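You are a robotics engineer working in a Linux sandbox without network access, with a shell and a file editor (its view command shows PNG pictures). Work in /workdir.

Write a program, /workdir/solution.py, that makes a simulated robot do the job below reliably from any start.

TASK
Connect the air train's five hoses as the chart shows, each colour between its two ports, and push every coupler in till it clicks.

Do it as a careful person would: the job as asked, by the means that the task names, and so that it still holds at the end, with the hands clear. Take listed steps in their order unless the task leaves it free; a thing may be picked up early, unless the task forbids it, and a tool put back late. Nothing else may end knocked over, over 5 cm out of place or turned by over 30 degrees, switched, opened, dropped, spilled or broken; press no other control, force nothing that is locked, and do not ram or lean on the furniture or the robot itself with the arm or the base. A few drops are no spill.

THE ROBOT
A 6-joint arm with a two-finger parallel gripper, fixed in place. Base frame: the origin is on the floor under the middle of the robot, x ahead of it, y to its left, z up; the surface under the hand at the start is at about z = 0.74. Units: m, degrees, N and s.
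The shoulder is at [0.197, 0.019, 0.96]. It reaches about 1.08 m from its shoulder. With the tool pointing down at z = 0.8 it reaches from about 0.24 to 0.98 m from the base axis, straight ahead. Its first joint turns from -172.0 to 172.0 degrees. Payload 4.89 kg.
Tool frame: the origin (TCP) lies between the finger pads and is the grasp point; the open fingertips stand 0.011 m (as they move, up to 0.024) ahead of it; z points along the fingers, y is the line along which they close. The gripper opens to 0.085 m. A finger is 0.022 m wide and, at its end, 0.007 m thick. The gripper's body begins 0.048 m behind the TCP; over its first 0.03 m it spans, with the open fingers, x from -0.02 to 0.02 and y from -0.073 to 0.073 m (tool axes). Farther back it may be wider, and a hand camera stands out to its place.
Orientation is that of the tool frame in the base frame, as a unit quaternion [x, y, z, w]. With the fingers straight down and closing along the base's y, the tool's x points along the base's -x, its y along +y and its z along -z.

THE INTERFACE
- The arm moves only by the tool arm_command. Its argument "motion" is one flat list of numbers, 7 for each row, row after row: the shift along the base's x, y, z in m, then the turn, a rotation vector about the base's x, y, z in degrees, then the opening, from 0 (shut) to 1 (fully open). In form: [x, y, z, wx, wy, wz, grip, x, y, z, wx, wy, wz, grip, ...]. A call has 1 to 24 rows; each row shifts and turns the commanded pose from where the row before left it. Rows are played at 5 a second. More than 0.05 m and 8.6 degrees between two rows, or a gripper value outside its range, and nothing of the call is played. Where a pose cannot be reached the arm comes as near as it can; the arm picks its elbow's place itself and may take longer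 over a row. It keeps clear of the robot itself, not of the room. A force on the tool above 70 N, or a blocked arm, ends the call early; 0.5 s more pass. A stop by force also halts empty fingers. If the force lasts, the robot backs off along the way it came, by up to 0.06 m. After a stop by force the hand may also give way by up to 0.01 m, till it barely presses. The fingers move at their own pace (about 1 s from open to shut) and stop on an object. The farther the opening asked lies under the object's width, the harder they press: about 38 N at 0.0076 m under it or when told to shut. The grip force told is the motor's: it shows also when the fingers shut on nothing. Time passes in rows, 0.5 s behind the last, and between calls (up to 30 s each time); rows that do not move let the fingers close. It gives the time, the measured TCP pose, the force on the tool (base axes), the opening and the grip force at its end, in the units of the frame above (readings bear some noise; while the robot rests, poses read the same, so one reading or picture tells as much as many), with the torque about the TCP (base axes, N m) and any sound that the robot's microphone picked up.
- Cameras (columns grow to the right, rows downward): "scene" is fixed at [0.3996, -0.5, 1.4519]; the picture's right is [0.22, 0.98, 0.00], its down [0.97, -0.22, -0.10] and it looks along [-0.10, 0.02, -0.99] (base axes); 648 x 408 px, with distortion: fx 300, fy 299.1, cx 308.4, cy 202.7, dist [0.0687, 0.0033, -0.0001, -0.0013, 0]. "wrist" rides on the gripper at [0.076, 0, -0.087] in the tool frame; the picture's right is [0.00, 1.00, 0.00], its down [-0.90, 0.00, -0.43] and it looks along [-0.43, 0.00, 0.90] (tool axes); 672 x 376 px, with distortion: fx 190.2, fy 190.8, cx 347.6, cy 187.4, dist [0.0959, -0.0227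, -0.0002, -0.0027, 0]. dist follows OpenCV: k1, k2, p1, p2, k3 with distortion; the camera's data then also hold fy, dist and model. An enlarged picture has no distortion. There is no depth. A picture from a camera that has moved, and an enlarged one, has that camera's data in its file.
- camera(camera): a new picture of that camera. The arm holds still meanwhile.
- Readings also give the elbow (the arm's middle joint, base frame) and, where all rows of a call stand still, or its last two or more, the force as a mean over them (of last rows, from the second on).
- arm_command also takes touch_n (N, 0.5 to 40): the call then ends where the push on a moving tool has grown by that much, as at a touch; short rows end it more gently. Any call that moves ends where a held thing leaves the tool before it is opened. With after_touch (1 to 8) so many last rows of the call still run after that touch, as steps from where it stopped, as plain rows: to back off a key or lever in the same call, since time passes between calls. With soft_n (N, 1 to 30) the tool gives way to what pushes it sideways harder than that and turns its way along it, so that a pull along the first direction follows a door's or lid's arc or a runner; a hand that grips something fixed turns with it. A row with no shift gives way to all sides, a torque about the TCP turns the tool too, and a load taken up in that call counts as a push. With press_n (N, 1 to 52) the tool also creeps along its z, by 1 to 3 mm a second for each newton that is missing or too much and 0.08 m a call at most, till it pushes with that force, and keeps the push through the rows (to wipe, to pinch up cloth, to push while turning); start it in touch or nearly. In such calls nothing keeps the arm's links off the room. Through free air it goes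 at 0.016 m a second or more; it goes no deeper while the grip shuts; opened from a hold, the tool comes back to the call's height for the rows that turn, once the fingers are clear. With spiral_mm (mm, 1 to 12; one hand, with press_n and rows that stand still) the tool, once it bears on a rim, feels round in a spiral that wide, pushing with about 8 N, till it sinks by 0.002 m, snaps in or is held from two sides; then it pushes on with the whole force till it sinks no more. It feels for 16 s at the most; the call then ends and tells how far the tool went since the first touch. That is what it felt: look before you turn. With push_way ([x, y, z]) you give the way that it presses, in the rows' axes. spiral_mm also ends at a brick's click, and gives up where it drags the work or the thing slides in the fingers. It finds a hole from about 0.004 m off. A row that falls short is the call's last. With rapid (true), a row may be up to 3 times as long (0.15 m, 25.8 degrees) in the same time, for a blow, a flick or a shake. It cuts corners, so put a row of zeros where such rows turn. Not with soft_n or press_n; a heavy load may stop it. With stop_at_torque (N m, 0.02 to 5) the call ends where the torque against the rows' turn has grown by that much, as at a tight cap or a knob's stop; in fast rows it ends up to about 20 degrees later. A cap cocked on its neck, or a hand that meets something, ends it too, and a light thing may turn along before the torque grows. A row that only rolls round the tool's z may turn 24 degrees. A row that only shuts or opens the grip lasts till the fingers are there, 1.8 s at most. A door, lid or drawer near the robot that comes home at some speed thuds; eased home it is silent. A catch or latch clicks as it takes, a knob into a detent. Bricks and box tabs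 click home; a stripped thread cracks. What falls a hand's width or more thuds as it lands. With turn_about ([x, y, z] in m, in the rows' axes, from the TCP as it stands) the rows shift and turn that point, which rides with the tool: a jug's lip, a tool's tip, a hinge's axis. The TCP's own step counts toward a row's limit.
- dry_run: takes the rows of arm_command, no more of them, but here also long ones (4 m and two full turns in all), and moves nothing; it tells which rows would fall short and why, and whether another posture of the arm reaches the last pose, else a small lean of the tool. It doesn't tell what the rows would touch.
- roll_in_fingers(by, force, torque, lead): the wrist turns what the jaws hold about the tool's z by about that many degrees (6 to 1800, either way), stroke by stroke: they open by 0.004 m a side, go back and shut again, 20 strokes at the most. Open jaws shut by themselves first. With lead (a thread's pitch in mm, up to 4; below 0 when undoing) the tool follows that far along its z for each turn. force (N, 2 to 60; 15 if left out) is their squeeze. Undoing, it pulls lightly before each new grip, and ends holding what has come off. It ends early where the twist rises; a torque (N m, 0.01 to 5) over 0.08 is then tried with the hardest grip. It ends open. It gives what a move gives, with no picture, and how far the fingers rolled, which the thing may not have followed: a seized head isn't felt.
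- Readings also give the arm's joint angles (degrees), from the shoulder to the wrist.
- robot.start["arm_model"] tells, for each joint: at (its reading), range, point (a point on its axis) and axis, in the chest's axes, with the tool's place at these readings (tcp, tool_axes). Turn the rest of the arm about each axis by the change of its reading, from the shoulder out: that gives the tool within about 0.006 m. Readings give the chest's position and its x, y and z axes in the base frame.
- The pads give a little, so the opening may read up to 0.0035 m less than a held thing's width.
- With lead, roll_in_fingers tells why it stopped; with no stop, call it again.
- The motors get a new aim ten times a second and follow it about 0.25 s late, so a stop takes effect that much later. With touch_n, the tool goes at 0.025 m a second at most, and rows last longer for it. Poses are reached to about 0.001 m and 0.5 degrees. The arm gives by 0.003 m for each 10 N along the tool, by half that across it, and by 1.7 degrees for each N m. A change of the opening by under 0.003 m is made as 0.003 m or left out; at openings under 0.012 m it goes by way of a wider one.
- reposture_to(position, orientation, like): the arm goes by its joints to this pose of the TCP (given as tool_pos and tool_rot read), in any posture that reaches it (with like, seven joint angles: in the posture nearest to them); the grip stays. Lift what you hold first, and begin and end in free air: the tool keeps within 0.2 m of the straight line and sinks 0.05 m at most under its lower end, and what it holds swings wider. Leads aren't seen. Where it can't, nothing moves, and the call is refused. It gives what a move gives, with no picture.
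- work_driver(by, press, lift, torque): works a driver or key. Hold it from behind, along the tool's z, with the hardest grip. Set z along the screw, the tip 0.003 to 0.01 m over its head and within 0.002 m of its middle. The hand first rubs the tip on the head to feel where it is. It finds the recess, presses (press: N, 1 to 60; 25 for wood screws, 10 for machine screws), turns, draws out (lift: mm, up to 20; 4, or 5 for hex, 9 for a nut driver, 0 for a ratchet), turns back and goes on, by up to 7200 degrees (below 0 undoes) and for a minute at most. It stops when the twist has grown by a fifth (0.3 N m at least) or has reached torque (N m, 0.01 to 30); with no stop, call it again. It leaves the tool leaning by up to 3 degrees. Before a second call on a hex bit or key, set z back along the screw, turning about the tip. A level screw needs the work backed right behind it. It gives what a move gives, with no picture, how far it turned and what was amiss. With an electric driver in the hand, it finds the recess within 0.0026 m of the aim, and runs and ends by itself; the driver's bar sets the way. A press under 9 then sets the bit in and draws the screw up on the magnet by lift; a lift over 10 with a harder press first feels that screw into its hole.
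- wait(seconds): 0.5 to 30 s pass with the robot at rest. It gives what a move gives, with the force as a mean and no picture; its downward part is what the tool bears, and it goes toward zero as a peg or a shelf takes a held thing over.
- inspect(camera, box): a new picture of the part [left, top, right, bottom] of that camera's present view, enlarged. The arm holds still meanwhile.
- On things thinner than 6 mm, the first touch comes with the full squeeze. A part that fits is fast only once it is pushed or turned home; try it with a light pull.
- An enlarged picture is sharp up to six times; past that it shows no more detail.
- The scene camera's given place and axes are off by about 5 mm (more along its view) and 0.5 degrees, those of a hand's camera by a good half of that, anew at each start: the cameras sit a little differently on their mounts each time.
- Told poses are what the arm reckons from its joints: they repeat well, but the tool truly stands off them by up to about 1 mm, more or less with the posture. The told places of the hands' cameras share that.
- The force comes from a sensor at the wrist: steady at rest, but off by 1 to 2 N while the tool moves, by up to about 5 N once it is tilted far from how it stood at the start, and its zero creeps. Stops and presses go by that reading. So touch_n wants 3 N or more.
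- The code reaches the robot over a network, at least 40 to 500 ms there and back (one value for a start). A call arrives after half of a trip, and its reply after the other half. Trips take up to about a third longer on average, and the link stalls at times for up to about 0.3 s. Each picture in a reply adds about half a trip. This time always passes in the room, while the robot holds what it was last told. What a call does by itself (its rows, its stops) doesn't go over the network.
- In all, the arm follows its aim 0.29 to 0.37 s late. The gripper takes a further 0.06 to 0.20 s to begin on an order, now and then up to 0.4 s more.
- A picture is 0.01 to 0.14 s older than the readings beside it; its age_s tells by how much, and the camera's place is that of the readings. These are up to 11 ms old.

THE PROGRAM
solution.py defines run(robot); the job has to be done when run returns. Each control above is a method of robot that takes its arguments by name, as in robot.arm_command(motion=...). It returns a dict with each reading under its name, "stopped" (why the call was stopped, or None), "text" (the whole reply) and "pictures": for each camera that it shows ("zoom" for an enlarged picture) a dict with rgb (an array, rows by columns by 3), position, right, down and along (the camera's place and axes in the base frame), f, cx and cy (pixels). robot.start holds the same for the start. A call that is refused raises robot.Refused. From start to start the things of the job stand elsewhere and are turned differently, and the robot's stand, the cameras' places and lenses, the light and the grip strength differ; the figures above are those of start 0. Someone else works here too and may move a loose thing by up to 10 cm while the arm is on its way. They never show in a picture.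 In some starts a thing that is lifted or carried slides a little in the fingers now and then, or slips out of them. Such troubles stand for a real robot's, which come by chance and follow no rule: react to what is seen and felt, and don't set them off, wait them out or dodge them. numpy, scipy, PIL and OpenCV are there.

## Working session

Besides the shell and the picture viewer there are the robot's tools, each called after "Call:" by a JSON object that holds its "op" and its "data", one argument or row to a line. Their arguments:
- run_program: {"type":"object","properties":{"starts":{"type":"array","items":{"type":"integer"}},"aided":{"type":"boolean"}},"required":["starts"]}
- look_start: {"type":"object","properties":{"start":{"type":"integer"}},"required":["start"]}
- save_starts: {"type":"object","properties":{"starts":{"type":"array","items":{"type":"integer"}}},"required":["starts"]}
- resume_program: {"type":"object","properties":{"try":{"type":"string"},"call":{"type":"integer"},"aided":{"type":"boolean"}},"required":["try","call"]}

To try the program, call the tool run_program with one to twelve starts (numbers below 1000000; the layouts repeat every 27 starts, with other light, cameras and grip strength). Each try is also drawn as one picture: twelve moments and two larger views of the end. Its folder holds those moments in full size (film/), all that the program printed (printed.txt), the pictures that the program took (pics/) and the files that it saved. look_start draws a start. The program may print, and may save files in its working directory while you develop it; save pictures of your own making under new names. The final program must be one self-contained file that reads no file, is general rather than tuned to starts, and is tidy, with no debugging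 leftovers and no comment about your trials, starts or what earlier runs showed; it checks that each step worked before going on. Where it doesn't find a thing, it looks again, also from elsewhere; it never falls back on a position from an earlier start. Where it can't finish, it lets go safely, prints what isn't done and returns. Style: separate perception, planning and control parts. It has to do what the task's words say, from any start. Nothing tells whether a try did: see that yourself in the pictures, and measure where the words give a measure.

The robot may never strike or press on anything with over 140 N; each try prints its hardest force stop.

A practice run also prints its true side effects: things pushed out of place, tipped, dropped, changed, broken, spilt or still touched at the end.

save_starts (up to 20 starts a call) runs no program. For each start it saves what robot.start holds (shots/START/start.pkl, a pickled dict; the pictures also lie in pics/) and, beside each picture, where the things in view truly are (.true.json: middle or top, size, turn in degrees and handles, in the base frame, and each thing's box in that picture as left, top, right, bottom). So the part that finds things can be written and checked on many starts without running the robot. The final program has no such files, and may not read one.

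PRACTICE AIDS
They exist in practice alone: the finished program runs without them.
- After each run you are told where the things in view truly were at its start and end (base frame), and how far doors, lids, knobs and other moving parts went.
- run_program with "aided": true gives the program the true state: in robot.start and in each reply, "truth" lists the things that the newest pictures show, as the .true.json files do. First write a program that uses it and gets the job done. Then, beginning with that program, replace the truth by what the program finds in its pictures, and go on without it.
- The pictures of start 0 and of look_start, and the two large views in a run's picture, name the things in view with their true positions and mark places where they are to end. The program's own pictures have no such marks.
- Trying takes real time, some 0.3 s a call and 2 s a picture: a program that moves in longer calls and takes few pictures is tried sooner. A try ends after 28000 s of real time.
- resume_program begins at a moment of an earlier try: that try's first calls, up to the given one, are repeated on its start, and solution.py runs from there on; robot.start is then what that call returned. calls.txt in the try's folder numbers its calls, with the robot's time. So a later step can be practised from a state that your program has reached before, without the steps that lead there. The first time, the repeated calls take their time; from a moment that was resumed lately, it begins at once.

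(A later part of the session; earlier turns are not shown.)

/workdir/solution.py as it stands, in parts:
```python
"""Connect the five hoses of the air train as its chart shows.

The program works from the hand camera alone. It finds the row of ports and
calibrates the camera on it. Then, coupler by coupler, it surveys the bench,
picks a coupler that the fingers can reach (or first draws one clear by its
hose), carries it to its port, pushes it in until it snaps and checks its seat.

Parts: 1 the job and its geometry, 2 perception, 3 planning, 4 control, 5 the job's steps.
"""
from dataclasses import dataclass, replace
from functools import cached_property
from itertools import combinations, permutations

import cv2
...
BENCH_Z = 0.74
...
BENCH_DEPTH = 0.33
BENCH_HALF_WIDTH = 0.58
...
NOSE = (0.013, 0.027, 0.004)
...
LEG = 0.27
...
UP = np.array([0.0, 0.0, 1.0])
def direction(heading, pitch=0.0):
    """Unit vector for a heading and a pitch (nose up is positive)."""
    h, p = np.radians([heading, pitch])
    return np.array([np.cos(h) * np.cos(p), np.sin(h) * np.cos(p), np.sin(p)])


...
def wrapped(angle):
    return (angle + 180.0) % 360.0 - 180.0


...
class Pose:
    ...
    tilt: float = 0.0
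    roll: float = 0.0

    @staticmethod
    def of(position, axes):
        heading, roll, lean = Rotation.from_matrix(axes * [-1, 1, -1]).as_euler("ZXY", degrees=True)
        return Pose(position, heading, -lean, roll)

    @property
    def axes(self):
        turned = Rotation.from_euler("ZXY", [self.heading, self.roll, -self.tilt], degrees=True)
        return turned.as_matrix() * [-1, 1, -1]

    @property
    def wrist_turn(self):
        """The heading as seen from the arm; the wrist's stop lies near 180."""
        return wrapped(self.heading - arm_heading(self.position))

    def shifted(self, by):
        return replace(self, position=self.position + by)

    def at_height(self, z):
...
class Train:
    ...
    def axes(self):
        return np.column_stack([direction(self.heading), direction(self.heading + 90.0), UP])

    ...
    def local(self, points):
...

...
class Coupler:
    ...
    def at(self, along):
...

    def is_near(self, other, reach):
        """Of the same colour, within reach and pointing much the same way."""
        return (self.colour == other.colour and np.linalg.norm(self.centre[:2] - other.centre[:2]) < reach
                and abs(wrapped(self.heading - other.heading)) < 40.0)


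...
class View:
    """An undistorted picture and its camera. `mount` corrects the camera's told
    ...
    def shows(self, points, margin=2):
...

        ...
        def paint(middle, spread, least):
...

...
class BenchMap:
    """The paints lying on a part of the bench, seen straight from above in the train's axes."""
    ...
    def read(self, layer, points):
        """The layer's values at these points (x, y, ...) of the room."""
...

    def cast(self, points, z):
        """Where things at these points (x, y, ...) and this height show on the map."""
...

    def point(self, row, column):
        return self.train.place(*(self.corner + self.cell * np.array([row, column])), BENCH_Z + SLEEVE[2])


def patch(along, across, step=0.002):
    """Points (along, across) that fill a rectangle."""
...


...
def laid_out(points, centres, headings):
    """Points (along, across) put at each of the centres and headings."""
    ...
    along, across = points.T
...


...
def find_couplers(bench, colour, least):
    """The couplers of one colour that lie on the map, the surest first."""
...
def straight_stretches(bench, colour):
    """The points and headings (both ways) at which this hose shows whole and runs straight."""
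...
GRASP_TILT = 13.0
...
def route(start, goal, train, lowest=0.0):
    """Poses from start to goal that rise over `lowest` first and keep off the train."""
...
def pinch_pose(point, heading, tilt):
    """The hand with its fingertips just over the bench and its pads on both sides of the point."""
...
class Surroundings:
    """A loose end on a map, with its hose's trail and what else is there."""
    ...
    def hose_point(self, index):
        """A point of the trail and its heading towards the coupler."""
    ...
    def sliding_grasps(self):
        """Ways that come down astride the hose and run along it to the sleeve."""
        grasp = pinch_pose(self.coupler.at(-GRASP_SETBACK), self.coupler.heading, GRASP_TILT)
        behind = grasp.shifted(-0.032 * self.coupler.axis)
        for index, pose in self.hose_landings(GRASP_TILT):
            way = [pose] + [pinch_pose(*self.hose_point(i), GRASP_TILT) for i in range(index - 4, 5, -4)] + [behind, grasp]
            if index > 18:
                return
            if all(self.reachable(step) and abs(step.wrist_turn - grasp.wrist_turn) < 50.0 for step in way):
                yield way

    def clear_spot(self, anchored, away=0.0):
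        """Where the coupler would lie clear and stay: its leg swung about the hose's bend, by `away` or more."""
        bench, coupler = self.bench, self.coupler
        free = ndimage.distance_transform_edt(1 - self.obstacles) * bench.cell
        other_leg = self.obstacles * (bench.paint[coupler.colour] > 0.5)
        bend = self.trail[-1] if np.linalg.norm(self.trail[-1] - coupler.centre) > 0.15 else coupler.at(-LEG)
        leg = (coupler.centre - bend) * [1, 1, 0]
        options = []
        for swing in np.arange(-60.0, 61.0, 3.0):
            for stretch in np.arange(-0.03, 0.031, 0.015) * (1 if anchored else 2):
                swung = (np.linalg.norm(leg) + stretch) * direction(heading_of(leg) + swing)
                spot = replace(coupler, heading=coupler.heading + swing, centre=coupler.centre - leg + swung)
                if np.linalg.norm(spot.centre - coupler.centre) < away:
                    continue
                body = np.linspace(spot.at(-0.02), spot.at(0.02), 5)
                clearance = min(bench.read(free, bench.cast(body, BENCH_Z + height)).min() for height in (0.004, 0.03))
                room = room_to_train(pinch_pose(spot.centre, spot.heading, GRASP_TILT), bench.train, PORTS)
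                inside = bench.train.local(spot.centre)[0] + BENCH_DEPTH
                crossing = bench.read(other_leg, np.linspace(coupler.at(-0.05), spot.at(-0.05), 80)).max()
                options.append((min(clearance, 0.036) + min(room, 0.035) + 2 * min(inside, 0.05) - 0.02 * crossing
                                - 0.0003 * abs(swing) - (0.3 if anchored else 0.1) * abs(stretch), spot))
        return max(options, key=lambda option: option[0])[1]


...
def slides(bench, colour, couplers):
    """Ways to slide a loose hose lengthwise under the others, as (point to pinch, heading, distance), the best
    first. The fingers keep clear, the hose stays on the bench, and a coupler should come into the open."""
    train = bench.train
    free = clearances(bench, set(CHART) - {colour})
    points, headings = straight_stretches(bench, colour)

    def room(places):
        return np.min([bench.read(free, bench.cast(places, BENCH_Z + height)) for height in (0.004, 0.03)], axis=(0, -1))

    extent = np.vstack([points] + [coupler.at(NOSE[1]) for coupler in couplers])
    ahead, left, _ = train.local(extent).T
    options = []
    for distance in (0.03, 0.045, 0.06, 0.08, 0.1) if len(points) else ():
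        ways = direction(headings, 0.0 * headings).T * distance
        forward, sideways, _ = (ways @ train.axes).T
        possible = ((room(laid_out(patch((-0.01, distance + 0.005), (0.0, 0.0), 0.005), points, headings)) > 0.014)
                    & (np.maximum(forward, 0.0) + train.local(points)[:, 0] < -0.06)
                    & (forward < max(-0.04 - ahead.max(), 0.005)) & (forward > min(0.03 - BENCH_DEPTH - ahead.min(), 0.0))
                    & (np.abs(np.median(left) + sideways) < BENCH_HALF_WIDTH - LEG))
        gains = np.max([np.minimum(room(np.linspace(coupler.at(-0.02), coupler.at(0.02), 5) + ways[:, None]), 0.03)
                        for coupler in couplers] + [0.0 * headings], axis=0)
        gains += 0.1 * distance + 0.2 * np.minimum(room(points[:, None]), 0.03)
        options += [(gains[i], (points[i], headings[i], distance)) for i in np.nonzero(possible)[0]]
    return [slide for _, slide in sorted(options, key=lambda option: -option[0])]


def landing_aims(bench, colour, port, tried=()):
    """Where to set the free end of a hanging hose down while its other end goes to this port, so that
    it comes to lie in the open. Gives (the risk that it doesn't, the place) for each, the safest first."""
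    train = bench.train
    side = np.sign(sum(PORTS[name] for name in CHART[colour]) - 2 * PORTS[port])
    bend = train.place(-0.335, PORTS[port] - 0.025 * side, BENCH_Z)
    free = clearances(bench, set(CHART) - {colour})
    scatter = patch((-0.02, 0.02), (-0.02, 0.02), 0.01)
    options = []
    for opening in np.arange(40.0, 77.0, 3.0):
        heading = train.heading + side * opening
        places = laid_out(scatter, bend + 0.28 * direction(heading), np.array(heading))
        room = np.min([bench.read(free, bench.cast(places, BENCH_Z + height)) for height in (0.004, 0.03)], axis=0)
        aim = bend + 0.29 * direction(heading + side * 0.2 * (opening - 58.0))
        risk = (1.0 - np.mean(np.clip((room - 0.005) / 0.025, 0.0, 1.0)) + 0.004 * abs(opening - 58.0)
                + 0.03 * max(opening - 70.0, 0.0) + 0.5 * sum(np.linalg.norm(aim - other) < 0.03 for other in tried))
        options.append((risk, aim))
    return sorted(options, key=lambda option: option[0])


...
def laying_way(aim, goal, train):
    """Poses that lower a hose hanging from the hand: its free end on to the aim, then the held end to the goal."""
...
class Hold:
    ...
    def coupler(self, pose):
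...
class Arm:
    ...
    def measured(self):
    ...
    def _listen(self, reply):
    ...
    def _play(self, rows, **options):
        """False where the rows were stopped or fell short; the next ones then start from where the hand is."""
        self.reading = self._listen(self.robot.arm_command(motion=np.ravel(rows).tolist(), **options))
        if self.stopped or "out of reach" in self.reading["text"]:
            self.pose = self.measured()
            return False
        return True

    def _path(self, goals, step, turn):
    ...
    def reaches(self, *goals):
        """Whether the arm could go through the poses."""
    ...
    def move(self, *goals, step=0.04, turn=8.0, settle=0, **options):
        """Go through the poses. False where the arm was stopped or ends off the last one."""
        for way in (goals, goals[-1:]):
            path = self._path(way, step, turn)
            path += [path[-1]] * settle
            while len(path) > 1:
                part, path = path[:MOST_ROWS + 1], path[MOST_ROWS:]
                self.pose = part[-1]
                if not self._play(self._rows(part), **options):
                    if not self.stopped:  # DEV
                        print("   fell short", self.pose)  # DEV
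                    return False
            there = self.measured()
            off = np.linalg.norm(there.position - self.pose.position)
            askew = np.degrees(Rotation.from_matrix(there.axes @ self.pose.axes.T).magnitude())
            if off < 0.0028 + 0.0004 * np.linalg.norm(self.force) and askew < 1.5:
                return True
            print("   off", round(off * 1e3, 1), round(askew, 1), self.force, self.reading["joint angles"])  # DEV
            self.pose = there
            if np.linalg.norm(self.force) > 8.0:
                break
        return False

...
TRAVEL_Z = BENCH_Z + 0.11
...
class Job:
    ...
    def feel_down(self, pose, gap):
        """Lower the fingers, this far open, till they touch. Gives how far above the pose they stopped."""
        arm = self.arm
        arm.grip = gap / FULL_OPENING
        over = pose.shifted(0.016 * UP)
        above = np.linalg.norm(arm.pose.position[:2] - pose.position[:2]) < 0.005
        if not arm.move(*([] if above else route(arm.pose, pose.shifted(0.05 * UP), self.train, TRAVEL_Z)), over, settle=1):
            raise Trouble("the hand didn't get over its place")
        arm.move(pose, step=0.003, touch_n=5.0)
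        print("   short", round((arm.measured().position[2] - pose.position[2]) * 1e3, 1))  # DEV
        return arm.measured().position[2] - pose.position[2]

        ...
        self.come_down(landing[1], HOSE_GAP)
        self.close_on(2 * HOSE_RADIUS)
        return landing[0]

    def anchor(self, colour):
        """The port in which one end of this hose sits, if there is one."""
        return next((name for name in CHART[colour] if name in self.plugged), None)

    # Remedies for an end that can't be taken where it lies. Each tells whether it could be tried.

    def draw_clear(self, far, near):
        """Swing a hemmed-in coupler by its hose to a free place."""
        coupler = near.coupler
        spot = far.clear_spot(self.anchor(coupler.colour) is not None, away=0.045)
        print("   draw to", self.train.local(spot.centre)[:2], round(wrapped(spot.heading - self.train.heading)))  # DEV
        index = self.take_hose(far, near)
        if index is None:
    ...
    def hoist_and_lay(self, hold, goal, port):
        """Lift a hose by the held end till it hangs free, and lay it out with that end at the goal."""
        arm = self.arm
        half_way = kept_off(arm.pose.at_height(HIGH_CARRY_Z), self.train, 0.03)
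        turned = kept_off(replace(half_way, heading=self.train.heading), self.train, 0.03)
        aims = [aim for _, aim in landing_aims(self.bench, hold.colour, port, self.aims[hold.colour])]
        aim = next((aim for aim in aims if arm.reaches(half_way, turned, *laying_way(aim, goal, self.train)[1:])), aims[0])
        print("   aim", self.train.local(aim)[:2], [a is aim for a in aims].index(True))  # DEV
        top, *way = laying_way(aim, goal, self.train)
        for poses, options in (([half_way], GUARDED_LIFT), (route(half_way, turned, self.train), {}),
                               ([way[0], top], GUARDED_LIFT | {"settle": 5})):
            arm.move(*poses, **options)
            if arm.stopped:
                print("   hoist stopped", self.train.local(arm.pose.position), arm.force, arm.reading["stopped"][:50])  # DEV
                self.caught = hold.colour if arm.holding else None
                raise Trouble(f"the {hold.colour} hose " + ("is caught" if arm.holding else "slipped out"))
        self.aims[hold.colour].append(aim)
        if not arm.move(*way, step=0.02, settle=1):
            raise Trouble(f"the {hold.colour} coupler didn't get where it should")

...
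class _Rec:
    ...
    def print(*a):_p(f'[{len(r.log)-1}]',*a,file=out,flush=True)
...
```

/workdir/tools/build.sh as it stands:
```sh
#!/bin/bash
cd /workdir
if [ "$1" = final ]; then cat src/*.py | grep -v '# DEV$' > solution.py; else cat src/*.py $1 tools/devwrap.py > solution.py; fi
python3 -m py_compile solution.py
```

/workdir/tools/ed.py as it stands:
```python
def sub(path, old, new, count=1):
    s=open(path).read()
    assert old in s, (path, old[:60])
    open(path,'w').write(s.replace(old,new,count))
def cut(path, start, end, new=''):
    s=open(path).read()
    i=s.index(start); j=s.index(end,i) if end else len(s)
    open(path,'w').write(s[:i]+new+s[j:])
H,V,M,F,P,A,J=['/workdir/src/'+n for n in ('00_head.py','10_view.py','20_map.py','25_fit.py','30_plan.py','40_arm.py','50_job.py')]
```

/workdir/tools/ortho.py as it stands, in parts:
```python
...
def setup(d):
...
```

View /tmp/b.png

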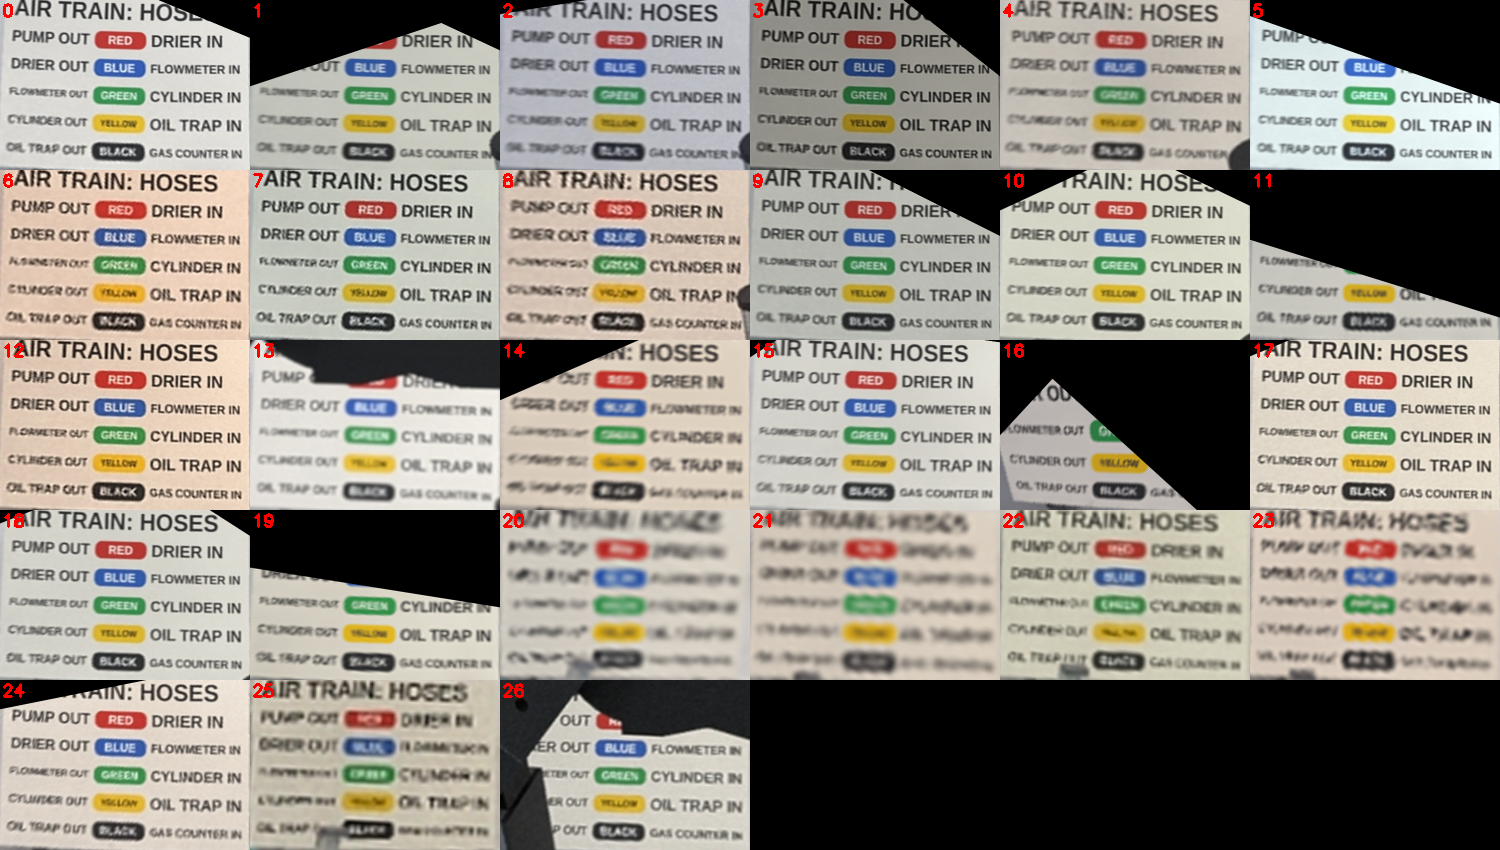

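```bash
cd /workdir && cat > /tmp/e1.py <<'E'
exec(open('tools/ed.py').read())
cut(H,'"""Connect the five','from dataclasses','''"""Connect the five hoses of the air train as its chart shows.

The program works from the hand camera alone. It finds the row of ports and
calibrates the camera on it. Then, coupler by coupler, it surveys the bench,
grips a coupler by its sleeve, carries it to its port and pushes it in until it
snaps. A hose's first end is hoisted till the hose hangs free, and the hose is
laid out so that its other end lands in the open. An end that the fingers can't
get at is first drawn, towed, slid or raked clear. At the end every port is
looked at, and a coupler that isn't home is pushed again.

Parts: 1 the job and its geometry, 2 perception, 3 planning, 4 control, 5 the job's steps.
"""
''')
E
python3 /tmp/e1.py; tools/build.sh final; python3 -m pyflakes solution.py 2>&1 | head; awk 'length>120{print FILENAME": "FNR": "length}' solution.py; python3 - <<'E'
import ast,re,collections
s=open('/workdir/solution.py').read();t=ast.parse(s)
names=collections.Counter(re.findall(r'[A-Za-z_]\w*',s))
for n in ast.walk(t):
    if isinstance(n,(ast.FunctionDef,ast.ClassDef)) and names[n.name]<2 and not n.name.startswith('__'): print('unused def',n.name)
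    if isinstance(n,ast.FunctionDef):
        used={x.id for x in ast.walk(n) if isinstance(x,ast.Name) and isinstance(x.ctx,ast.Load)}
        for a in n.args.args:
            if a.arg not in used and a.arg!='self': print('unused arg',n.name,a.arg)
        for x in ast.walk(n):
            if isinstance(x,ast.Name) and isinstance(x.ctx,ast.Store) and x.id not in used and x.id!='_': print('unused local',n.name,x.id)
for n in t.body:
    if isinstance(n,ast.Assign):
        for x in n.targets:
            if names[x.id]<2: print('unused const',x.id)
    if isinstance(n,(ast.Import,ast.ImportFrom)):
        for a in n.names:
            if names[(a.asname or a.name)]<2: print('unused import',a.name)
print(len(s.splitlines()),[l for l in s.splitlines() if 'print(' in l])
E
cat > /tmp/t1.py <<'E'
import sys,time;sys.path.insert(0,'/workdir/tools')
from ortho import *
log,train,mount,t=setup('runs/026_start27')
b=BenchMap([View(log[k][2]['pictures']['zoom'],mount) for k in (165,166)],train,(-0.38,0.01),(-0.58,0.58))
b.paint['red'][:]=0
print(slides(b,'red',[]))
E
python3 /tmp/t1.py
```

```text
python3.13: No module named pyflakes
solution.py: 785: 123
solution.py: 842: 121
solution.py: 852: 122
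solution.py: 1074: 121
solution.py: 1263: 124
solution.py: 1482: 123
unused arg slide_out near
unused arg begin_again near
1652 ['def footprint(gap):', '        areas = self.covered(laid_out(footprint(gap), middles, np.array(heading))).sum(axis=-1)', '        place = laid_out(footprint(GRASP_GAP + 0.01), self.coupler.centre, np.array(self.coupler.heading))', '            area = self.covered(laid_out(footprint(0.0), point, np.array(train.heading))).sum()', '                print(f"Trying again: {trouble}.")', '        print(f"Stopped: {trouble}.")', '    print("Not done: " + ", ".join(undone) + "." if undone else "All five hoses are connected and clicked home.")']
[]
```

```bash
cd /workdir && awk 'length>120{print FILENAME": "FNR": "$0}' src/*.py | grep -v '# DEV$'
```

```text
src/30_plan.py: 162:             way = [pose] + [pinch_pose(*self.hose_point(i), GRASP_TILT) for i in range(index - 4, 5, -4)] + [behind, grasp]
src/30_plan.py: 219:         return np.min([bench.read(free, bench.cast(places, BENCH_Z + height)) for height in (0.004, 0.03)], axis=(0, -1))
src/30_plan.py: 229:                     & (forward < max(-0.04 - ahead.max(), 0.005)) & (forward > min(0.03 - BENCH_DEPTH - ahead.min(), 0.0))
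src/40_arm.py: 67:         return [[*(b.position - a.position), *Rotation.from_matrix(b.axes @ a.axes.T).as_rotvec(degrees=True), self.grip]
src/50_job.py: 127:         if not arm.move(*([] if above else route(arm.pose, pose.shifted(0.05 * UP), self.train, TRAVEL_Z)), over, settle=1):
src/50_job.py: 361:         aim = next((aim for aim in aims if arm.reaches(half_way, turned, *laying_way(aim, goal, self.train)[1:])), aims[0])
```

```bash
cd /workdir && cat > /tmp/e1.py <<'E'
exec(open('tools/ed.py').read())
sub(M,'''    def point(self, row, column):''','''    def room(self, clearance, points):
        """What a layer of clearances gives at these points, with the hoses that arch over them."""
        return np.min([self.read(clearance, self.cast(points, BENCH_Z + height)) for height in (0.004, 0.03)], axis=0)

    def point(self, row, column):''')
sub(P,'''            way = [pose] + [pinch_pose(*self.hose_point(i), GRASP_TILT) for i in range(index - 4, 5, -4)] + [behind, grasp]
            if index > 18:
                return
''','''            if index > 18:
                return
            along = [pinch_pose(*self.hose_point(i), GRASP_TILT) for i in range(index - 4, 5, -4)]
            way = [pose, *along, behind, grasp]
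''')
sub(P,'''                body = np.linspace(spot.at(-0.02), spot.at(0.02), 5)
                clearance = min(bench.read(free, bench.cast(body, BENCH_Z + height)).min() for height in (0.004, 0.03))
''','''                clearance = bench.room(free, spot.body).min()
''')
sub(H,'''    def is_near(self''','''    @property
    def body(self):
        """A row of points along the coupler."""
        return np.linspace(self.at(-0.02), self.at(0.02), 5)

    def is_near(self''')
cut(P,'''    def room(places):''','''    return [slide for''','''    extent = train.local(np.vstack([points] + [coupler.at(NOSE[1]) for coupler in couplers]))
    options = []
    for distance in (0.03, 0.045, 0.06, 0.08, 0.1) if len(points) else ():
        shifts = distance * np.array([direction(heading) for heading in headings])
        forward, sideways, _ = (shifts @ train.axes).T
        tracks = laid_out(patch((-0.01, distance + 0.005), (0.0, 0.0), 0.005), points, headings)
        fingers_clear = ((bench.room(free, tracks).min(axis=-1) > 0.014)
                         & (train.local(points)[:, 0] + np.maximum(forward, 0.0) < -0.06))
        on_bench = ((forward < max(-0.04 - extent[:, 0].max(), 0.005))
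                    & (forward > min(0.03 - BENCH_DEPTH - extent[:, 0].min(), 0.0))
                    & (np.abs(np.median(extent[:, 1]) + sideways) < BENCH_HALF_WIDTH - LEG))
        gains = 0.1 * distance + 0.2 * np.minimum(bench.room(free, points), 0.03)
        if couplers:
            ends = [bench.room(free, coupler.body + shifts[:, None]).min(axis=-1) for coupler in couplers]
            gains += np.minimum(np.max(ends, axis=0), 0.03)
        options += [(gains[i], (points[i], headings[i], distance)) for i in np.nonzero(fingers_clear & on_bench)[0]]
''')
sub(P,'''    points, headings = straight_stretches(bench, colour)

    extent''','''    points, headings = straight_stretches(bench, colour)
    extent''')
sub(P,'''        room = np.min([bench.read(free, bench.cast(places, BENCH_Z + height)) for height in (0.004, 0.03)], axis=0)
''','''        room = bench.room(free, places)
''')
sub(A,'''        return [[*(b.position - a.position), *Rotation.from_matrix(b.axes @ a.axes.T).as_rotvec(degrees=True), self.grip]
                for a, b in zip(path, path[1:])]''','''        return [[*(b.position - a.position), *Rotation.from_matrix(b.axes @ a.axes.T).as_rotvec(degrees=True),
                 self.grip] for a, b in zip(path, path[1:])]''')
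sub(A,'''        """False where the rows were stopped or fell short; the next ones then start from where the hand is."""
        self.reading = self._listen(self.robot.arm_command(motion=np.ravel(rows).tolist(), **options))
        if self.stopped or "out of reach" in self.reading["text"]:
            self.pose = self.measured()
            return False
        return True
''','''        """False where the rows were refused, stopped or fell short; the next ones start from where the hand is."""
        try:
            self.reading = self._listen(self.robot.arm_command(motion=np.ravel(rows).tolist(), **options))
            played = not self.stopped and "out of reach" not in self.reading["text"]
        except self.robot.Refused as refusal:
            print(f"A move was refused: {refusal}")
            played = False
        if not played:
            self.pose = self.measured()
        return played
''')
sub(J,'''        over = pose.shifted(0.016 * UP)
        above = np.linalg.norm(arm.pose.position[:2] - pose.position[:2]) < 0.005
        if not arm.move(*([] if above else route(arm.pose, pose.shifted(0.05 * UP), self.train, TRAVEL_Z)), over, settle=1):''','''        above = np.linalg.norm(arm.pose.position[:2] - pose.position[:2]) < 0.005
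        approach = [] if above else route(arm.pose, pose.shifted(0.05 * UP), self.train, TRAVEL_Z)
        if not arm.move(*approach, pose.shifted(0.016 * UP), settle=1):''')
sub(J,'''        aim = next((aim for aim in aims if arm.reaches(half_way, turned, *laying_way(aim, goal, self.train)[1:])), aims[0])
''','''        within_reach = (aim for aim in aims if arm.reaches(half_way, turned, *laying_way(aim, goal, self.train)[1:]))
        aim = next(within_reach, aims[0])
''')
sub(J,'''    # Remedies for an end that can't be taken where it lies. Each tells whether it could be tried.''','''    # Remedies for an end that can't be taken where it lies. Each gets the end's surroundings
    # as the survey (far) and a close view (near) show them, and tells whether it could be tried.''')
sub(J,'''            print("   hoist stopped"''','''            print("   hoist stopped"''')
sub(A,'''print("   fell short", self.pose)''','''print("   fell short", self.pose.position.round(2), round(self.pose.tilt))''')
E
python3 /tmp/e1.py; tools/build.sh final; awk 'length>120{print FILENAME": "FNR": "length}' solution.py; cat > /tmp/t1.py <<'E'
import sys,time;sys.path.insert(0,'/workdir/tools')
from ortho import *
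log,train,mount,t=setup('runs/026_start27')
b=BenchMap([View(log[k][2]['pictures']['zoom'],mount) for k in (165,166)],train,(-0.38,0.01),(-0.58,0.58))
k=find_couplers(b,'red',0.55)
for cs in (k,[]):
    s=slides(b,'red',cs);print(len(s),[(train.local(p)[:2],round(wrapped(h-train.heading)),d) for p,h,d in s[:2]])
print(train.local(Surroundings(b,k[0],set()).clear_spot(False,0.045).centre),landing_aims(b,'red','drier in')[0])
b.paint['red'][:]=0
print(slides(b,'red',[]))
E
python3 /tmp/t1.py; tools/build.sh; rm -rf /tmp/src_v8; cp -r src /tmp/src_v8; python3 -c "
import random;random.seed(5);print([27*random.randrange(100,37000)+l for l in (20,0,1,6,7,15,12,17,11,13,14,25)])"
```

```text
22 [(array([-0.062,  0.077]), -129, 0.06), (array([-0.065,  0.074]), -135, 0.06)]
22 [(array([-0.065,  0.074]), -135, 0.06), (array([-0.062,  0.077]), -129, 0.06)]
[-0.2435  0.0319  0.7474] (np.float64(0.19361605644226074), array([ 0.4643, -0.1965,  0.74  ]))
[]
[454700, 637092, 940573, 54006, 826612, 443382, 94458, 280250, 203024, 660568, 832694, 439018]
```

```bash
cd /workdir; ls; cat tools/build.sh; wc -l src/*.py solution.py; ls runs | tail -5
```

```text
__pycache__
pics
runs
shots
solution.py
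src
start0
tools
view
#!/bin/bash
cd /workdir
if [ "$1" = final ]; then cat src/*.py | grep -v '# DEV$' > solution.py; else cat src/*.py $1 tools/devwrap.py > solution.py; fi
python3 -m py_compile solution.py
   178 src/00_head.py
   139 src/10_view.py
   111 src/20_map.py
   205 src/25_fit.py
   382 src/30_plan.py
   137 src/40_arm.py
   538 src/50_job.py
  1718 solution.py
  3408 total
034_start62
034_start63
034_start64
034_start73
034_start74
```

```bash
cd /workdir; cat src/00_head.py src/10_view.py src/20_map.py
```

```text
"""Connect the five hoses of the air train as its chart shows.

The program works from the hand camera alone. It finds the row of ports and
calibrates the camera on it. Then, coupler by coupler, it surveys the bench,
grips a coupler by its sleeve, carries it to its port and pushes it in until it
snaps. A hose's first end is hoisted till the hose hangs free, and the hose is
laid out so that its other end lands in the open. An end that the fingers can't
get at is first drawn, towed, slid or raked clear. At the end every port is
looked at, and a coupler that isn't home is pushed again.

Parts: 1 the job and its geometry, 2 perception, 3 planning, 4 control, 5 the job's steps.
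"""
from dataclasses import dataclass, replace
from functools import cached_property
from itertools import combinations, permutations

import cv2
import numpy as np
from scipy import ndimage
from scipy.optimize import least_squares
from scipy.spatial.transform import Rotation
from scipy.special import expit

# ----------------------------------------------------------------------------
# 1. The job and its geometry (m, degrees, N)
# ----------------------------------------------------------------------------

CHART = {
    "red": ("pump out", "drier in"),
    "blue": ("drier out", "flowmeter in"),
    "green": ("flowmeter out", "cylinder in"),
    "yellow": ("cylinder out", "oil trap in"),
    "black": ("oil trap out", "gas counter in"),
}
# The train's build: how far each port lies to the left of the middle of the row.
PORTS = {
    "gas counter in": 0.300, "flowmeter in": 0.204, "flowmeter out": 0.156, "pump out": 0.060,
    "oil trap in": -0.036, "oil trap out": -0.084, "drier in": -0.156, "drier out": -0.204,
    "cylinder in": -0.276, "cylinder out": -0.324,
}
BENCH_Z = 0.74
PORT_Z = BENCH_Z + 0.042
PORT_LENGTH = 0.0115
TRAIN_HALF_LENGTH = 0.348
BENCH_DEPTH = 0.33
BENCH_HALF_WIDTH = 0.58

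# A coupler's parts along its axis, from the middle of its sleeve: (from, to, radius).
TAIL = (-0.020, -0.013, 0.005)
SLEEVE = (-0.013, 0.013, 0.0074)
NOSE = (0.013, 0.027, 0.004)
HOSE_RADIUS = 0.0035
HOSE_LENGTH = 0.555
# A hose is a springy U: two stiff legs of this length, which hinge at its bend.
LEG = 0.27

FULL_OPENING = 0.085
FINGER_REACH = 0.0235
FINGER_HALF_WIDTH = 0.011
FINGER_THICKNESS = 0.007
FIRST_JOINT = np.array([0.06, 0.0])
WRIST_OFFSET = 0.134
CAMERA_IN_TOOL = np.array([0.076, 0.0, -0.087])

UP = np.array([0.0, 0.0, 1.0])


def direction(heading, pitch=0.0):
    """Unit vector for a heading and a pitch (nose up is positive)."""
    h, p = np.radians([heading, pitch])
    return np.array([np.cos(h) * np.cos(p), np.sin(h) * np.cos(p), np.sin(p)])


def heading_of(vector):
    return float(np.degrees(np.arctan2(vector[1], vector[0])))


def wrapped(angle):
    return (angle + 180.0) % 360.0 - 180.0


def unit(vector):
    return vector / np.linalg.norm(vector, axis=-1, keepdims=True)


@dataclass
class Pose:
    """A pose of the hand: fingers down, tilted towards the heading and rolled about it.
    They close across the heading, and the camera is behind them."""
    position: np.ndarray
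    heading: float
    tilt: float = 0.0
    roll: float = 0.0

    @staticmethod
    def of(position, axes):
        heading, roll, lean = Rotation.from_matrix(axes * [-1, 1, -1]).as_euler("ZXY", degrees=True)
        return Pose(position, heading, -lean, roll)

    @property
    def axes(self):
        turned = Rotation.from_euler("ZXY", [self.heading, self.roll, -self.tilt], degrees=True)
        return turned.as_matrix() * [-1, 1, -1]

    @property
    def wrist_turn(self):
        """The heading as seen from the arm; the wrist's stop lies near 180."""
        return wrapped(self.heading - arm_heading(self.position))

    def shifted(self, by):
        return replace(self, position=self.position + by)

    def at_height(self, z):
        return self.shifted(UP * (z - self.position[2]))

    def way_to(self, goal, step, turn):
        """Even steps to the goal that don't take the wrist through its stop."""
        swing = (goal.wrist_turn - self.wrist_turn
                 + wrapped(arm_heading(goal.position) - arm_heading(self.position)))
        shift = goal.position - self.position
        angles = np.array([swing, goal.tilt - self.tilt, goal.roll - self.roll])
        count = int(max(1, np.ceil(np.linalg.norm(shift) / step), np.ceil(np.linalg.norm(angles) / turn)))
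        return [Pose(self.position + shift * share, *([self.heading, self.tilt, self.roll] + angles * share))
                for share in np.arange(1, count + 1) / count]


def arm_heading(position):
    """The heading of the arm's plane while the hand is at this place; the wrist stands off to its left."""
    spoke = position[:2] - FIRST_JOINT
    return heading_of(spoke) - np.degrees(np.arcsin(min(WRIST_OFFSET / np.linalg.norm(spoke), 1.0)))


@dataclass
class Train:
    """The row of units. Its own axes: ahead (into the ports), left and up."""
    middle: np.ndarray
    heading: float

    @property
    def axes(self):
        return np.column_stack([direction(self.heading), direction(self.heading + 90.0), UP])

    def place(self, ahead, left, z):
        return np.append(self.middle, 0.0) + self.axes @ [ahead, left, z]

    def local(self, points):
        return (np.asarray(points) - np.append(self.middle, 0.0)) @ self.axes

    def port(self, name):
        """The middle of the port's mouth."""
        return self.place(0.0, PORTS[name], PORT_Z)


@dataclass
class Coupler:
    colour: str
    centre: np.ndarray
    heading: float
    pitch: float = 0.0
    score: float = 0.0

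    @property
    def axis(self):
        return direction(self.heading, self.pitch)

    def at(self, along):
        return self.centre + along * self.axis

    @property
    def body(self):
        """A row of points along the coupler."""
        return np.linspace(self.at(-0.02), self.at(0.02), 5)

    def is_near(self, other, reach):
        """Of the same colour, within reach and pointing much the same way."""
        return (self.colour == other.colour and np.linalg.norm(self.centre[:2] - other.centre[:2]) < reach
                and abs(wrapped(self.heading - other.heading)) < 40.0)


# ----------------------------------------------------------------------------
# 2. Perception
# ----------------------------------------------------------------------------

class View:
    """An undistorted picture and its camera. `mount` corrects the camera's told
    place (3 shifts) and axes (a rotation vector), both in the camera's axes."""

    def __init__(self, picture, mount=np.zeros(6)):
        self.picture = picture
        told = np.column_stack([picture["right"], picture["down"], picture["along"]])
        self.origin = np.asarray(picture["position"]) + told @ mount[:3]
        self.axes = told @ Rotation.from_rotvec(mount[3:]).as_matrix()
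        self.focal = picture["f"]
        self.centre = np.array([picture["cx"], picture["cy"]])
        self.size = np.array(picture["rgb"].shape[1::-1])

    def project(self, points):
        seen = (points - self.origin) @ self.axes
        return self.centre + self.focal * seen[..., :2] / np.maximum(seen[..., 2:], 1e-3)

    def shows(self, points, margin=2):
        pixels = self.project(points)
        return np.all((pixels >= margin) & (pixels < self.size - margin), axis=-1)

    def rays(self, pixels):
        flat = (pixels - self.centre) / self.focal
        return unit(np.concatenate([flat, np.ones_like(flat[..., :1])], axis=-1) @ self.axes.T)

    def on_level(self, pixels, z):
        rays = self.rays(pixels)
        return self.origin + rays * (z - self.origin[2]) / np.minimum(rays[..., 2:], -1e-3)

    def sample(self, image, points):
        """The image's values at a 2-D array of points in the room."""
        pixels = self.project(points).astype(np.float32)
        return cv2.remap(image, pixels[..., 0], pixels[..., 1], cv2.INTER_LINEAR)

    @cached_property
    def balanced(self):
        """The picture scaled so that the grey bench reads (1, 1, 1)."""
        image = cv2.GaussianBlur(self.picture["rgb"].astype(np.float32), (0, 0), 0.7)
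        pixels = image[::4, ::4].reshape(-1, 3)
        top = pixels.max(axis=1)
        plain = (np.ptp(pixels, axis=1) < 0.3 * top) & (top > 0.5 * np.percentile(top, 85))
        return image / np.maximum(np.median(pixels[plain] if plain.any() else pixels, axis=0), 1.0)

    @cached_property
    def colours(self):
        """For each paint, how surely every pixel shows it (0 to 1). Brass counts as yellow."""
        hue, saturation, value = cv2.split(cv2.cvtColor(self.balanced, cv2.COLOR_RGB2HSV))

        def paint(middle, spread, least):
            return (expit((spread - np.abs(wrapped(hue - middle))) / 2.5)
                    * expit((saturation - least) / 0.04) * expit((saturation * value - 0.10) / 0.02))

        maps = {"red": paint(358, 20, 0.40), "yellow": paint(45, 23, 0.40),
                "green": paint(130, 35, 0.33), "blue": paint(220, 22, 0.36)}
        maps["black"] = expit((0.52 - value) / 0.04) * np.clip(1.0 - sum(maps.values()), 0.0, 1.0)
        return {name: sure.astype(np.float32) for name, sure in maps.items()}


def find_train(view):
    """The pose of the port pattern among the picture's brass spots, or None."""
    count, _, stats, middles = cv2.connectedComponentsWithStats(
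        (view.colours["yellow"] > 0.5).astype(np.uint8))
    if count < 2:
        return None
    spots = view.on_level(middles[1:], PORT_Z)
    scale = np.abs((spots - view.origin) @ view.axes[:, 2]) / view.focal
    area = stats[1:, cv2.CC_STAT_AREA] * scale ** 2
    spots = spots[(area > 6e-5) & (area < 1.2e-3) & (np.linalg.norm(spots[:, :2], axis=1) < 1.3), :2]
    lefts = np.array(list(PORTS.values()))
    best, best_score = None, 6.5
    for i, first in enumerate(spots):
        for second in spots[:i]:
            span = np.linalg.norm(first - second)
            if span < 0.2:
                continue
            left = (first - second) / span
            if first[0] * left[1] - first[1] * left[0] < 0:
                left = -left
            reach = (first - second) @ left
            for k, m in zip(*np.nonzero(np.abs(lefts[:, None] - lefts - reach) < 0.015)):
                middle = (first + second - (lefts[k] + lefts[m]) * left) / 2
                misses = np.linalg.norm(middle + lefts[:, None, None] * left - spots, axis=2).min(axis=1)
                score = np.sum(np.clip(1 - (misses / 0.018) ** 2, 0, 1))
                if score > best_score:
                    ahead = np.array([left[1], -left[0]])
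                    best_score = score
                    best = Train(middle - ahead * PORT_LENGTH / 2, heading_of(ahead))
    return best


def find_bore(view, train, name, reach):
    """The pixel of a port's open bore within `reach` of where it is expected, or None."""
    mouth, cell = train.port(name), 0.0004
    if not view.shows(mouth, margin=12):
        return None
    steps = np.arange(-reach - 0.011, reach + 0.011, cell)
    grid = mouth + steps[None, :, None] * train.axes[:, 1] + steps[:, None, None] * UP
    patch = view.sample(view.balanced, grid)
    yellowness = patch[..., :2].mean(axis=2) - patch[..., 2]
    brass = np.clip(yellowness / max(0.6 * np.percentile(yellowness, 95), 0.1), 0.0, 1.0)
    radius = np.hypot(*np.mgrid[-25:26, -25:26]) * cell
    ring, bore = (radius > 0.0063) & (radius < 0.0095), radius < 0.0035
    fit = cv2.matchTemplate(brass, (ring / ring.sum() - bore / bore.sum()).astype(np.float32), cv2.TM_CCORR)
    row, column = np.unravel_index(fit.argmax(), fit.shape)
    window = np.s_[row:row + 51, column:column + 51]
    if fit[row, column] < 0.5 or np.percentile(brass[window][ring], 10) < 0.5:
        return None
    weight = np.clip(0.7 - brass[window], 0, None) * (radius < 0.0072)
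    if weight.sum() < 1.0:
        return None
    return view.project(np.tensordot(weight, grid[window], 2) / weight.sum())


def calibrate(pictures, train):
    """Fit the train's pose and the camera's mount to the bores in several pictures.
    Gives (train, mount), or None where too few bores are seen or they don't agree."""
    def misfit(values):
        fitted, mount = Train(values[:2], values[2]), values[3:]
        views = [View(picture, mount) for picture in pictures]
        errors = [(views[i].project(fitted.port(name)) - pixel) / views[i].focal / 0.002
                  for i, name, pixel in sightings]
        return np.concatenate(errors + [mount[:3] / 0.002, mount[3:] / 0.004])

    sightings = [(i, name, find_bore(view, train, name, 0.016))
                 for i, view in enumerate(map(View, pictures)) for name in PORTS]
    sightings = [sighting for sighting in sightings if sighting[2] is not None]
    if len(sightings) < 12 or len({name for _, name, _ in sightings}) < 7:
        return None
    start = np.concatenate([train.middle, [train.heading], np.zeros(6)])
    result = least_squares(misfit, start, loss="soft_l1", f_scale=2.0, x_scale="jac")
    if np.median(np.abs(result.fun[:2 * len(sightings)])) > 1.5:
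        return None
    return Train(result.x[:2], result.x[2]), result.x[3:]


class BenchMap:
    """The paints lying on a part of the bench, seen straight from above in the train's axes."""
    LEVEL = BENCH_Z + 0.006

    def __init__(self, views, train, ahead, left, cell=0.001):
        self.train, self.cell, self.eye = train, cell, views[0].origin
        self.corner = np.array([ahead[0], left[0]])
        rows, columns = np.meshgrid(np.arange(*ahead, cell), np.arange(*left, cell), indexing="ij")
        local = np.stack([rows, columns, np.full_like(rows, self.LEVEL)], axis=-1)
        points = train.place(0, 0, 0) + local @ train.axes.T
        self.seen = np.zeros(rows.shape, bool)
        self.paint = {colour: np.zeros(rows.shape, np.float32) for colour in CHART}
        for view in views:
            fresh = view.shows(points) & ~self.seen & (rows < 0.008)
            for colour, layer in self.paint.items():
                layer[fresh] = view.sample(view.colours[colour], points)[fresh]
            self.seen |= fresh
        self.paint["black"][rows < 0.006 - BENCH_DEPTH] = 0.0
        self.taken = np.clip(sum(self.paint.values()), 0.0, 1.0)

    @cached_property
    def hoses(self):
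        """The paints without the couplers' brass, which shows as specks of yellow."""
        labels, _ = ndimage.label(self.paint["yellow"] > 0.5)
        large = np.bincount(labels.ravel()) * self.cell ** 2 > 3.3e-4
        return self.paint | {"yellow": self.paint["yellow"] * large[labels]}

    def cells(self, points):
        return ((points[..., :2] - self.train.middle) @ self.train.axes[:2, :2] - self.corner) / self.cell

    def read(self, layer, points):
        """The layer's values at these points (x, y, ...) of the room."""
        return ndimage.map_coordinates(layer, np.moveaxis(self.cells(points), -1, 0), order=1, output=np.float32)

    def cast(self, points, z):
        """Where things at these points (x, y, ...) and this height show on the map."""
        return self.eye[:2] + (points[..., :2] - self.eye[:2]) * (self.eye[2] - self.LEVEL) / (self.eye[2] - z)

    def room(self, clearance, points):
        """What a layer of clearances gives at these points, with the hoses that arch over them."""
        return np.min([self.read(clearance, self.cast(points, BENCH_Z + height)) for height in (0.004, 0.03)], axis=0)

    def point(self, row, column):
        return self.train.place(*(self.corner + self.cell * np.array([row, column])), BENCH_Z + SLEEVE[2])


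def patch(along, across, step=0.002):
    """Points (along, across) that fill a rectangle."""
    spans = [np.linspace(low, high, max(2, round((high - low) / step) + 1)) for low, high in (along, across)]
    return np.stack(np.meshgrid(*spans), axis=-1).reshape(-1, 2)


def both_sides(points):
    return np.vstack([points, points * [1, -1]])


def laid_out(points, centres, headings):
    """Points (along, across) put at each of the centres and headings."""
    angle = np.radians(headings)[..., None]
    along, across = points.T
    return np.asarray(centres)[..., None, :2] + np.stack(
        [along * np.cos(angle) - across * np.sin(angle), along * np.sin(angle) + across * np.cos(angle)], axis=-1)


def coupler_scores(bench, colour, centres, headings):
    """How well couplers of this colour at these places fit the map (about 1 at best)."""
    own, brass = bench.paint[colour], bench.paint["yellow"]
    others = np.clip(bench.taken - own - (brass if colour != "yellow" else 0), 0.0, 1.0)

    def share(layer, points):
        return bench.read(layer, laid_out(points, centres, headings)).mean(axis=-1)

    def shown(layer, points):
        return share(layer, points) + 0.6 * share(others, points)

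    sleeve = patch((-0.010, 0.010), (-0.006, 0.006), 0.003)
    nose = patch((0.018, 0.025), (-0.002, 0.002))
    tail = patch((-0.0185, -0.0165), (-0.002, 0.002))
    hose = patch((-0.034, -0.026), (-0.001, 0.001))
    beside = both_sides(np.vstack([patch((0.019, 0.027), (0.0075, 0.0085)), patch((-0.028, -0.020), (0.008, 0.009)),
                                   patch((-0.008, 0.008), (0.0115, 0.0125), 0.004)]))
    beyond = patch((0.033, 0.037), (-0.002, 0.002))
    score = (0.45 * shown(own, sleeve) + 0.3 * shown(brass, nose) + 0.1 * shown(brass, tail)
             + 0.15 * shown(own, hose) - 0.25 * share(own, beside)
             - (0.3 if colour == "yellow" else 0.05) * share(own, beyond))
    if colour != "yellow":
        score -= 0.2 * share(brass, hose) + 0.2 * share(brass, beyond) * share(brass, beside)
    return score * (share(own, sleeve) > 0.4) * (share(brass, nose) + share(brass, tail) > 0.3)


def find_couplers(bench, colour, least):
    """The couplers of one colour that lie on the map, the surest first."""
    width = ndimage.uniform_filter(bench.paint[colour], round(0.013 / bench.cell))
    near_brass = ndimage.maximum_filter(bench.paint["yellow"], round(0.04 / bench.cell)) > 0.5
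    stride = round(0.002 / bench.cell)
    cells = np.argwhere(((width > 0.5) & near_brass)[::stride, ::stride]) * stride
    if not len(cells):
        return []
    centres = np.array([bench.point(*cell) for cell in cells])
    headings = np.arange(0.0, 360.0, 7.5)
    scores = coupler_scores(bench, colour, centres[:, None], headings[None])
    found = []
    while scores.max() > least:
        index, turn = np.unravel_index(scores.argmax(), scores.shape)
        best = Coupler(colour, centres[index], headings[turn], score=float(scores.max()))
        found.append(best)
        along, across = ((centres - best.centre) @ np.column_stack([best.axis, np.cross(UP, best.axis)])).T
        scores[(np.abs(along) < 0.026) & (np.abs(across) < 0.012)] = 0.0
    return found
```

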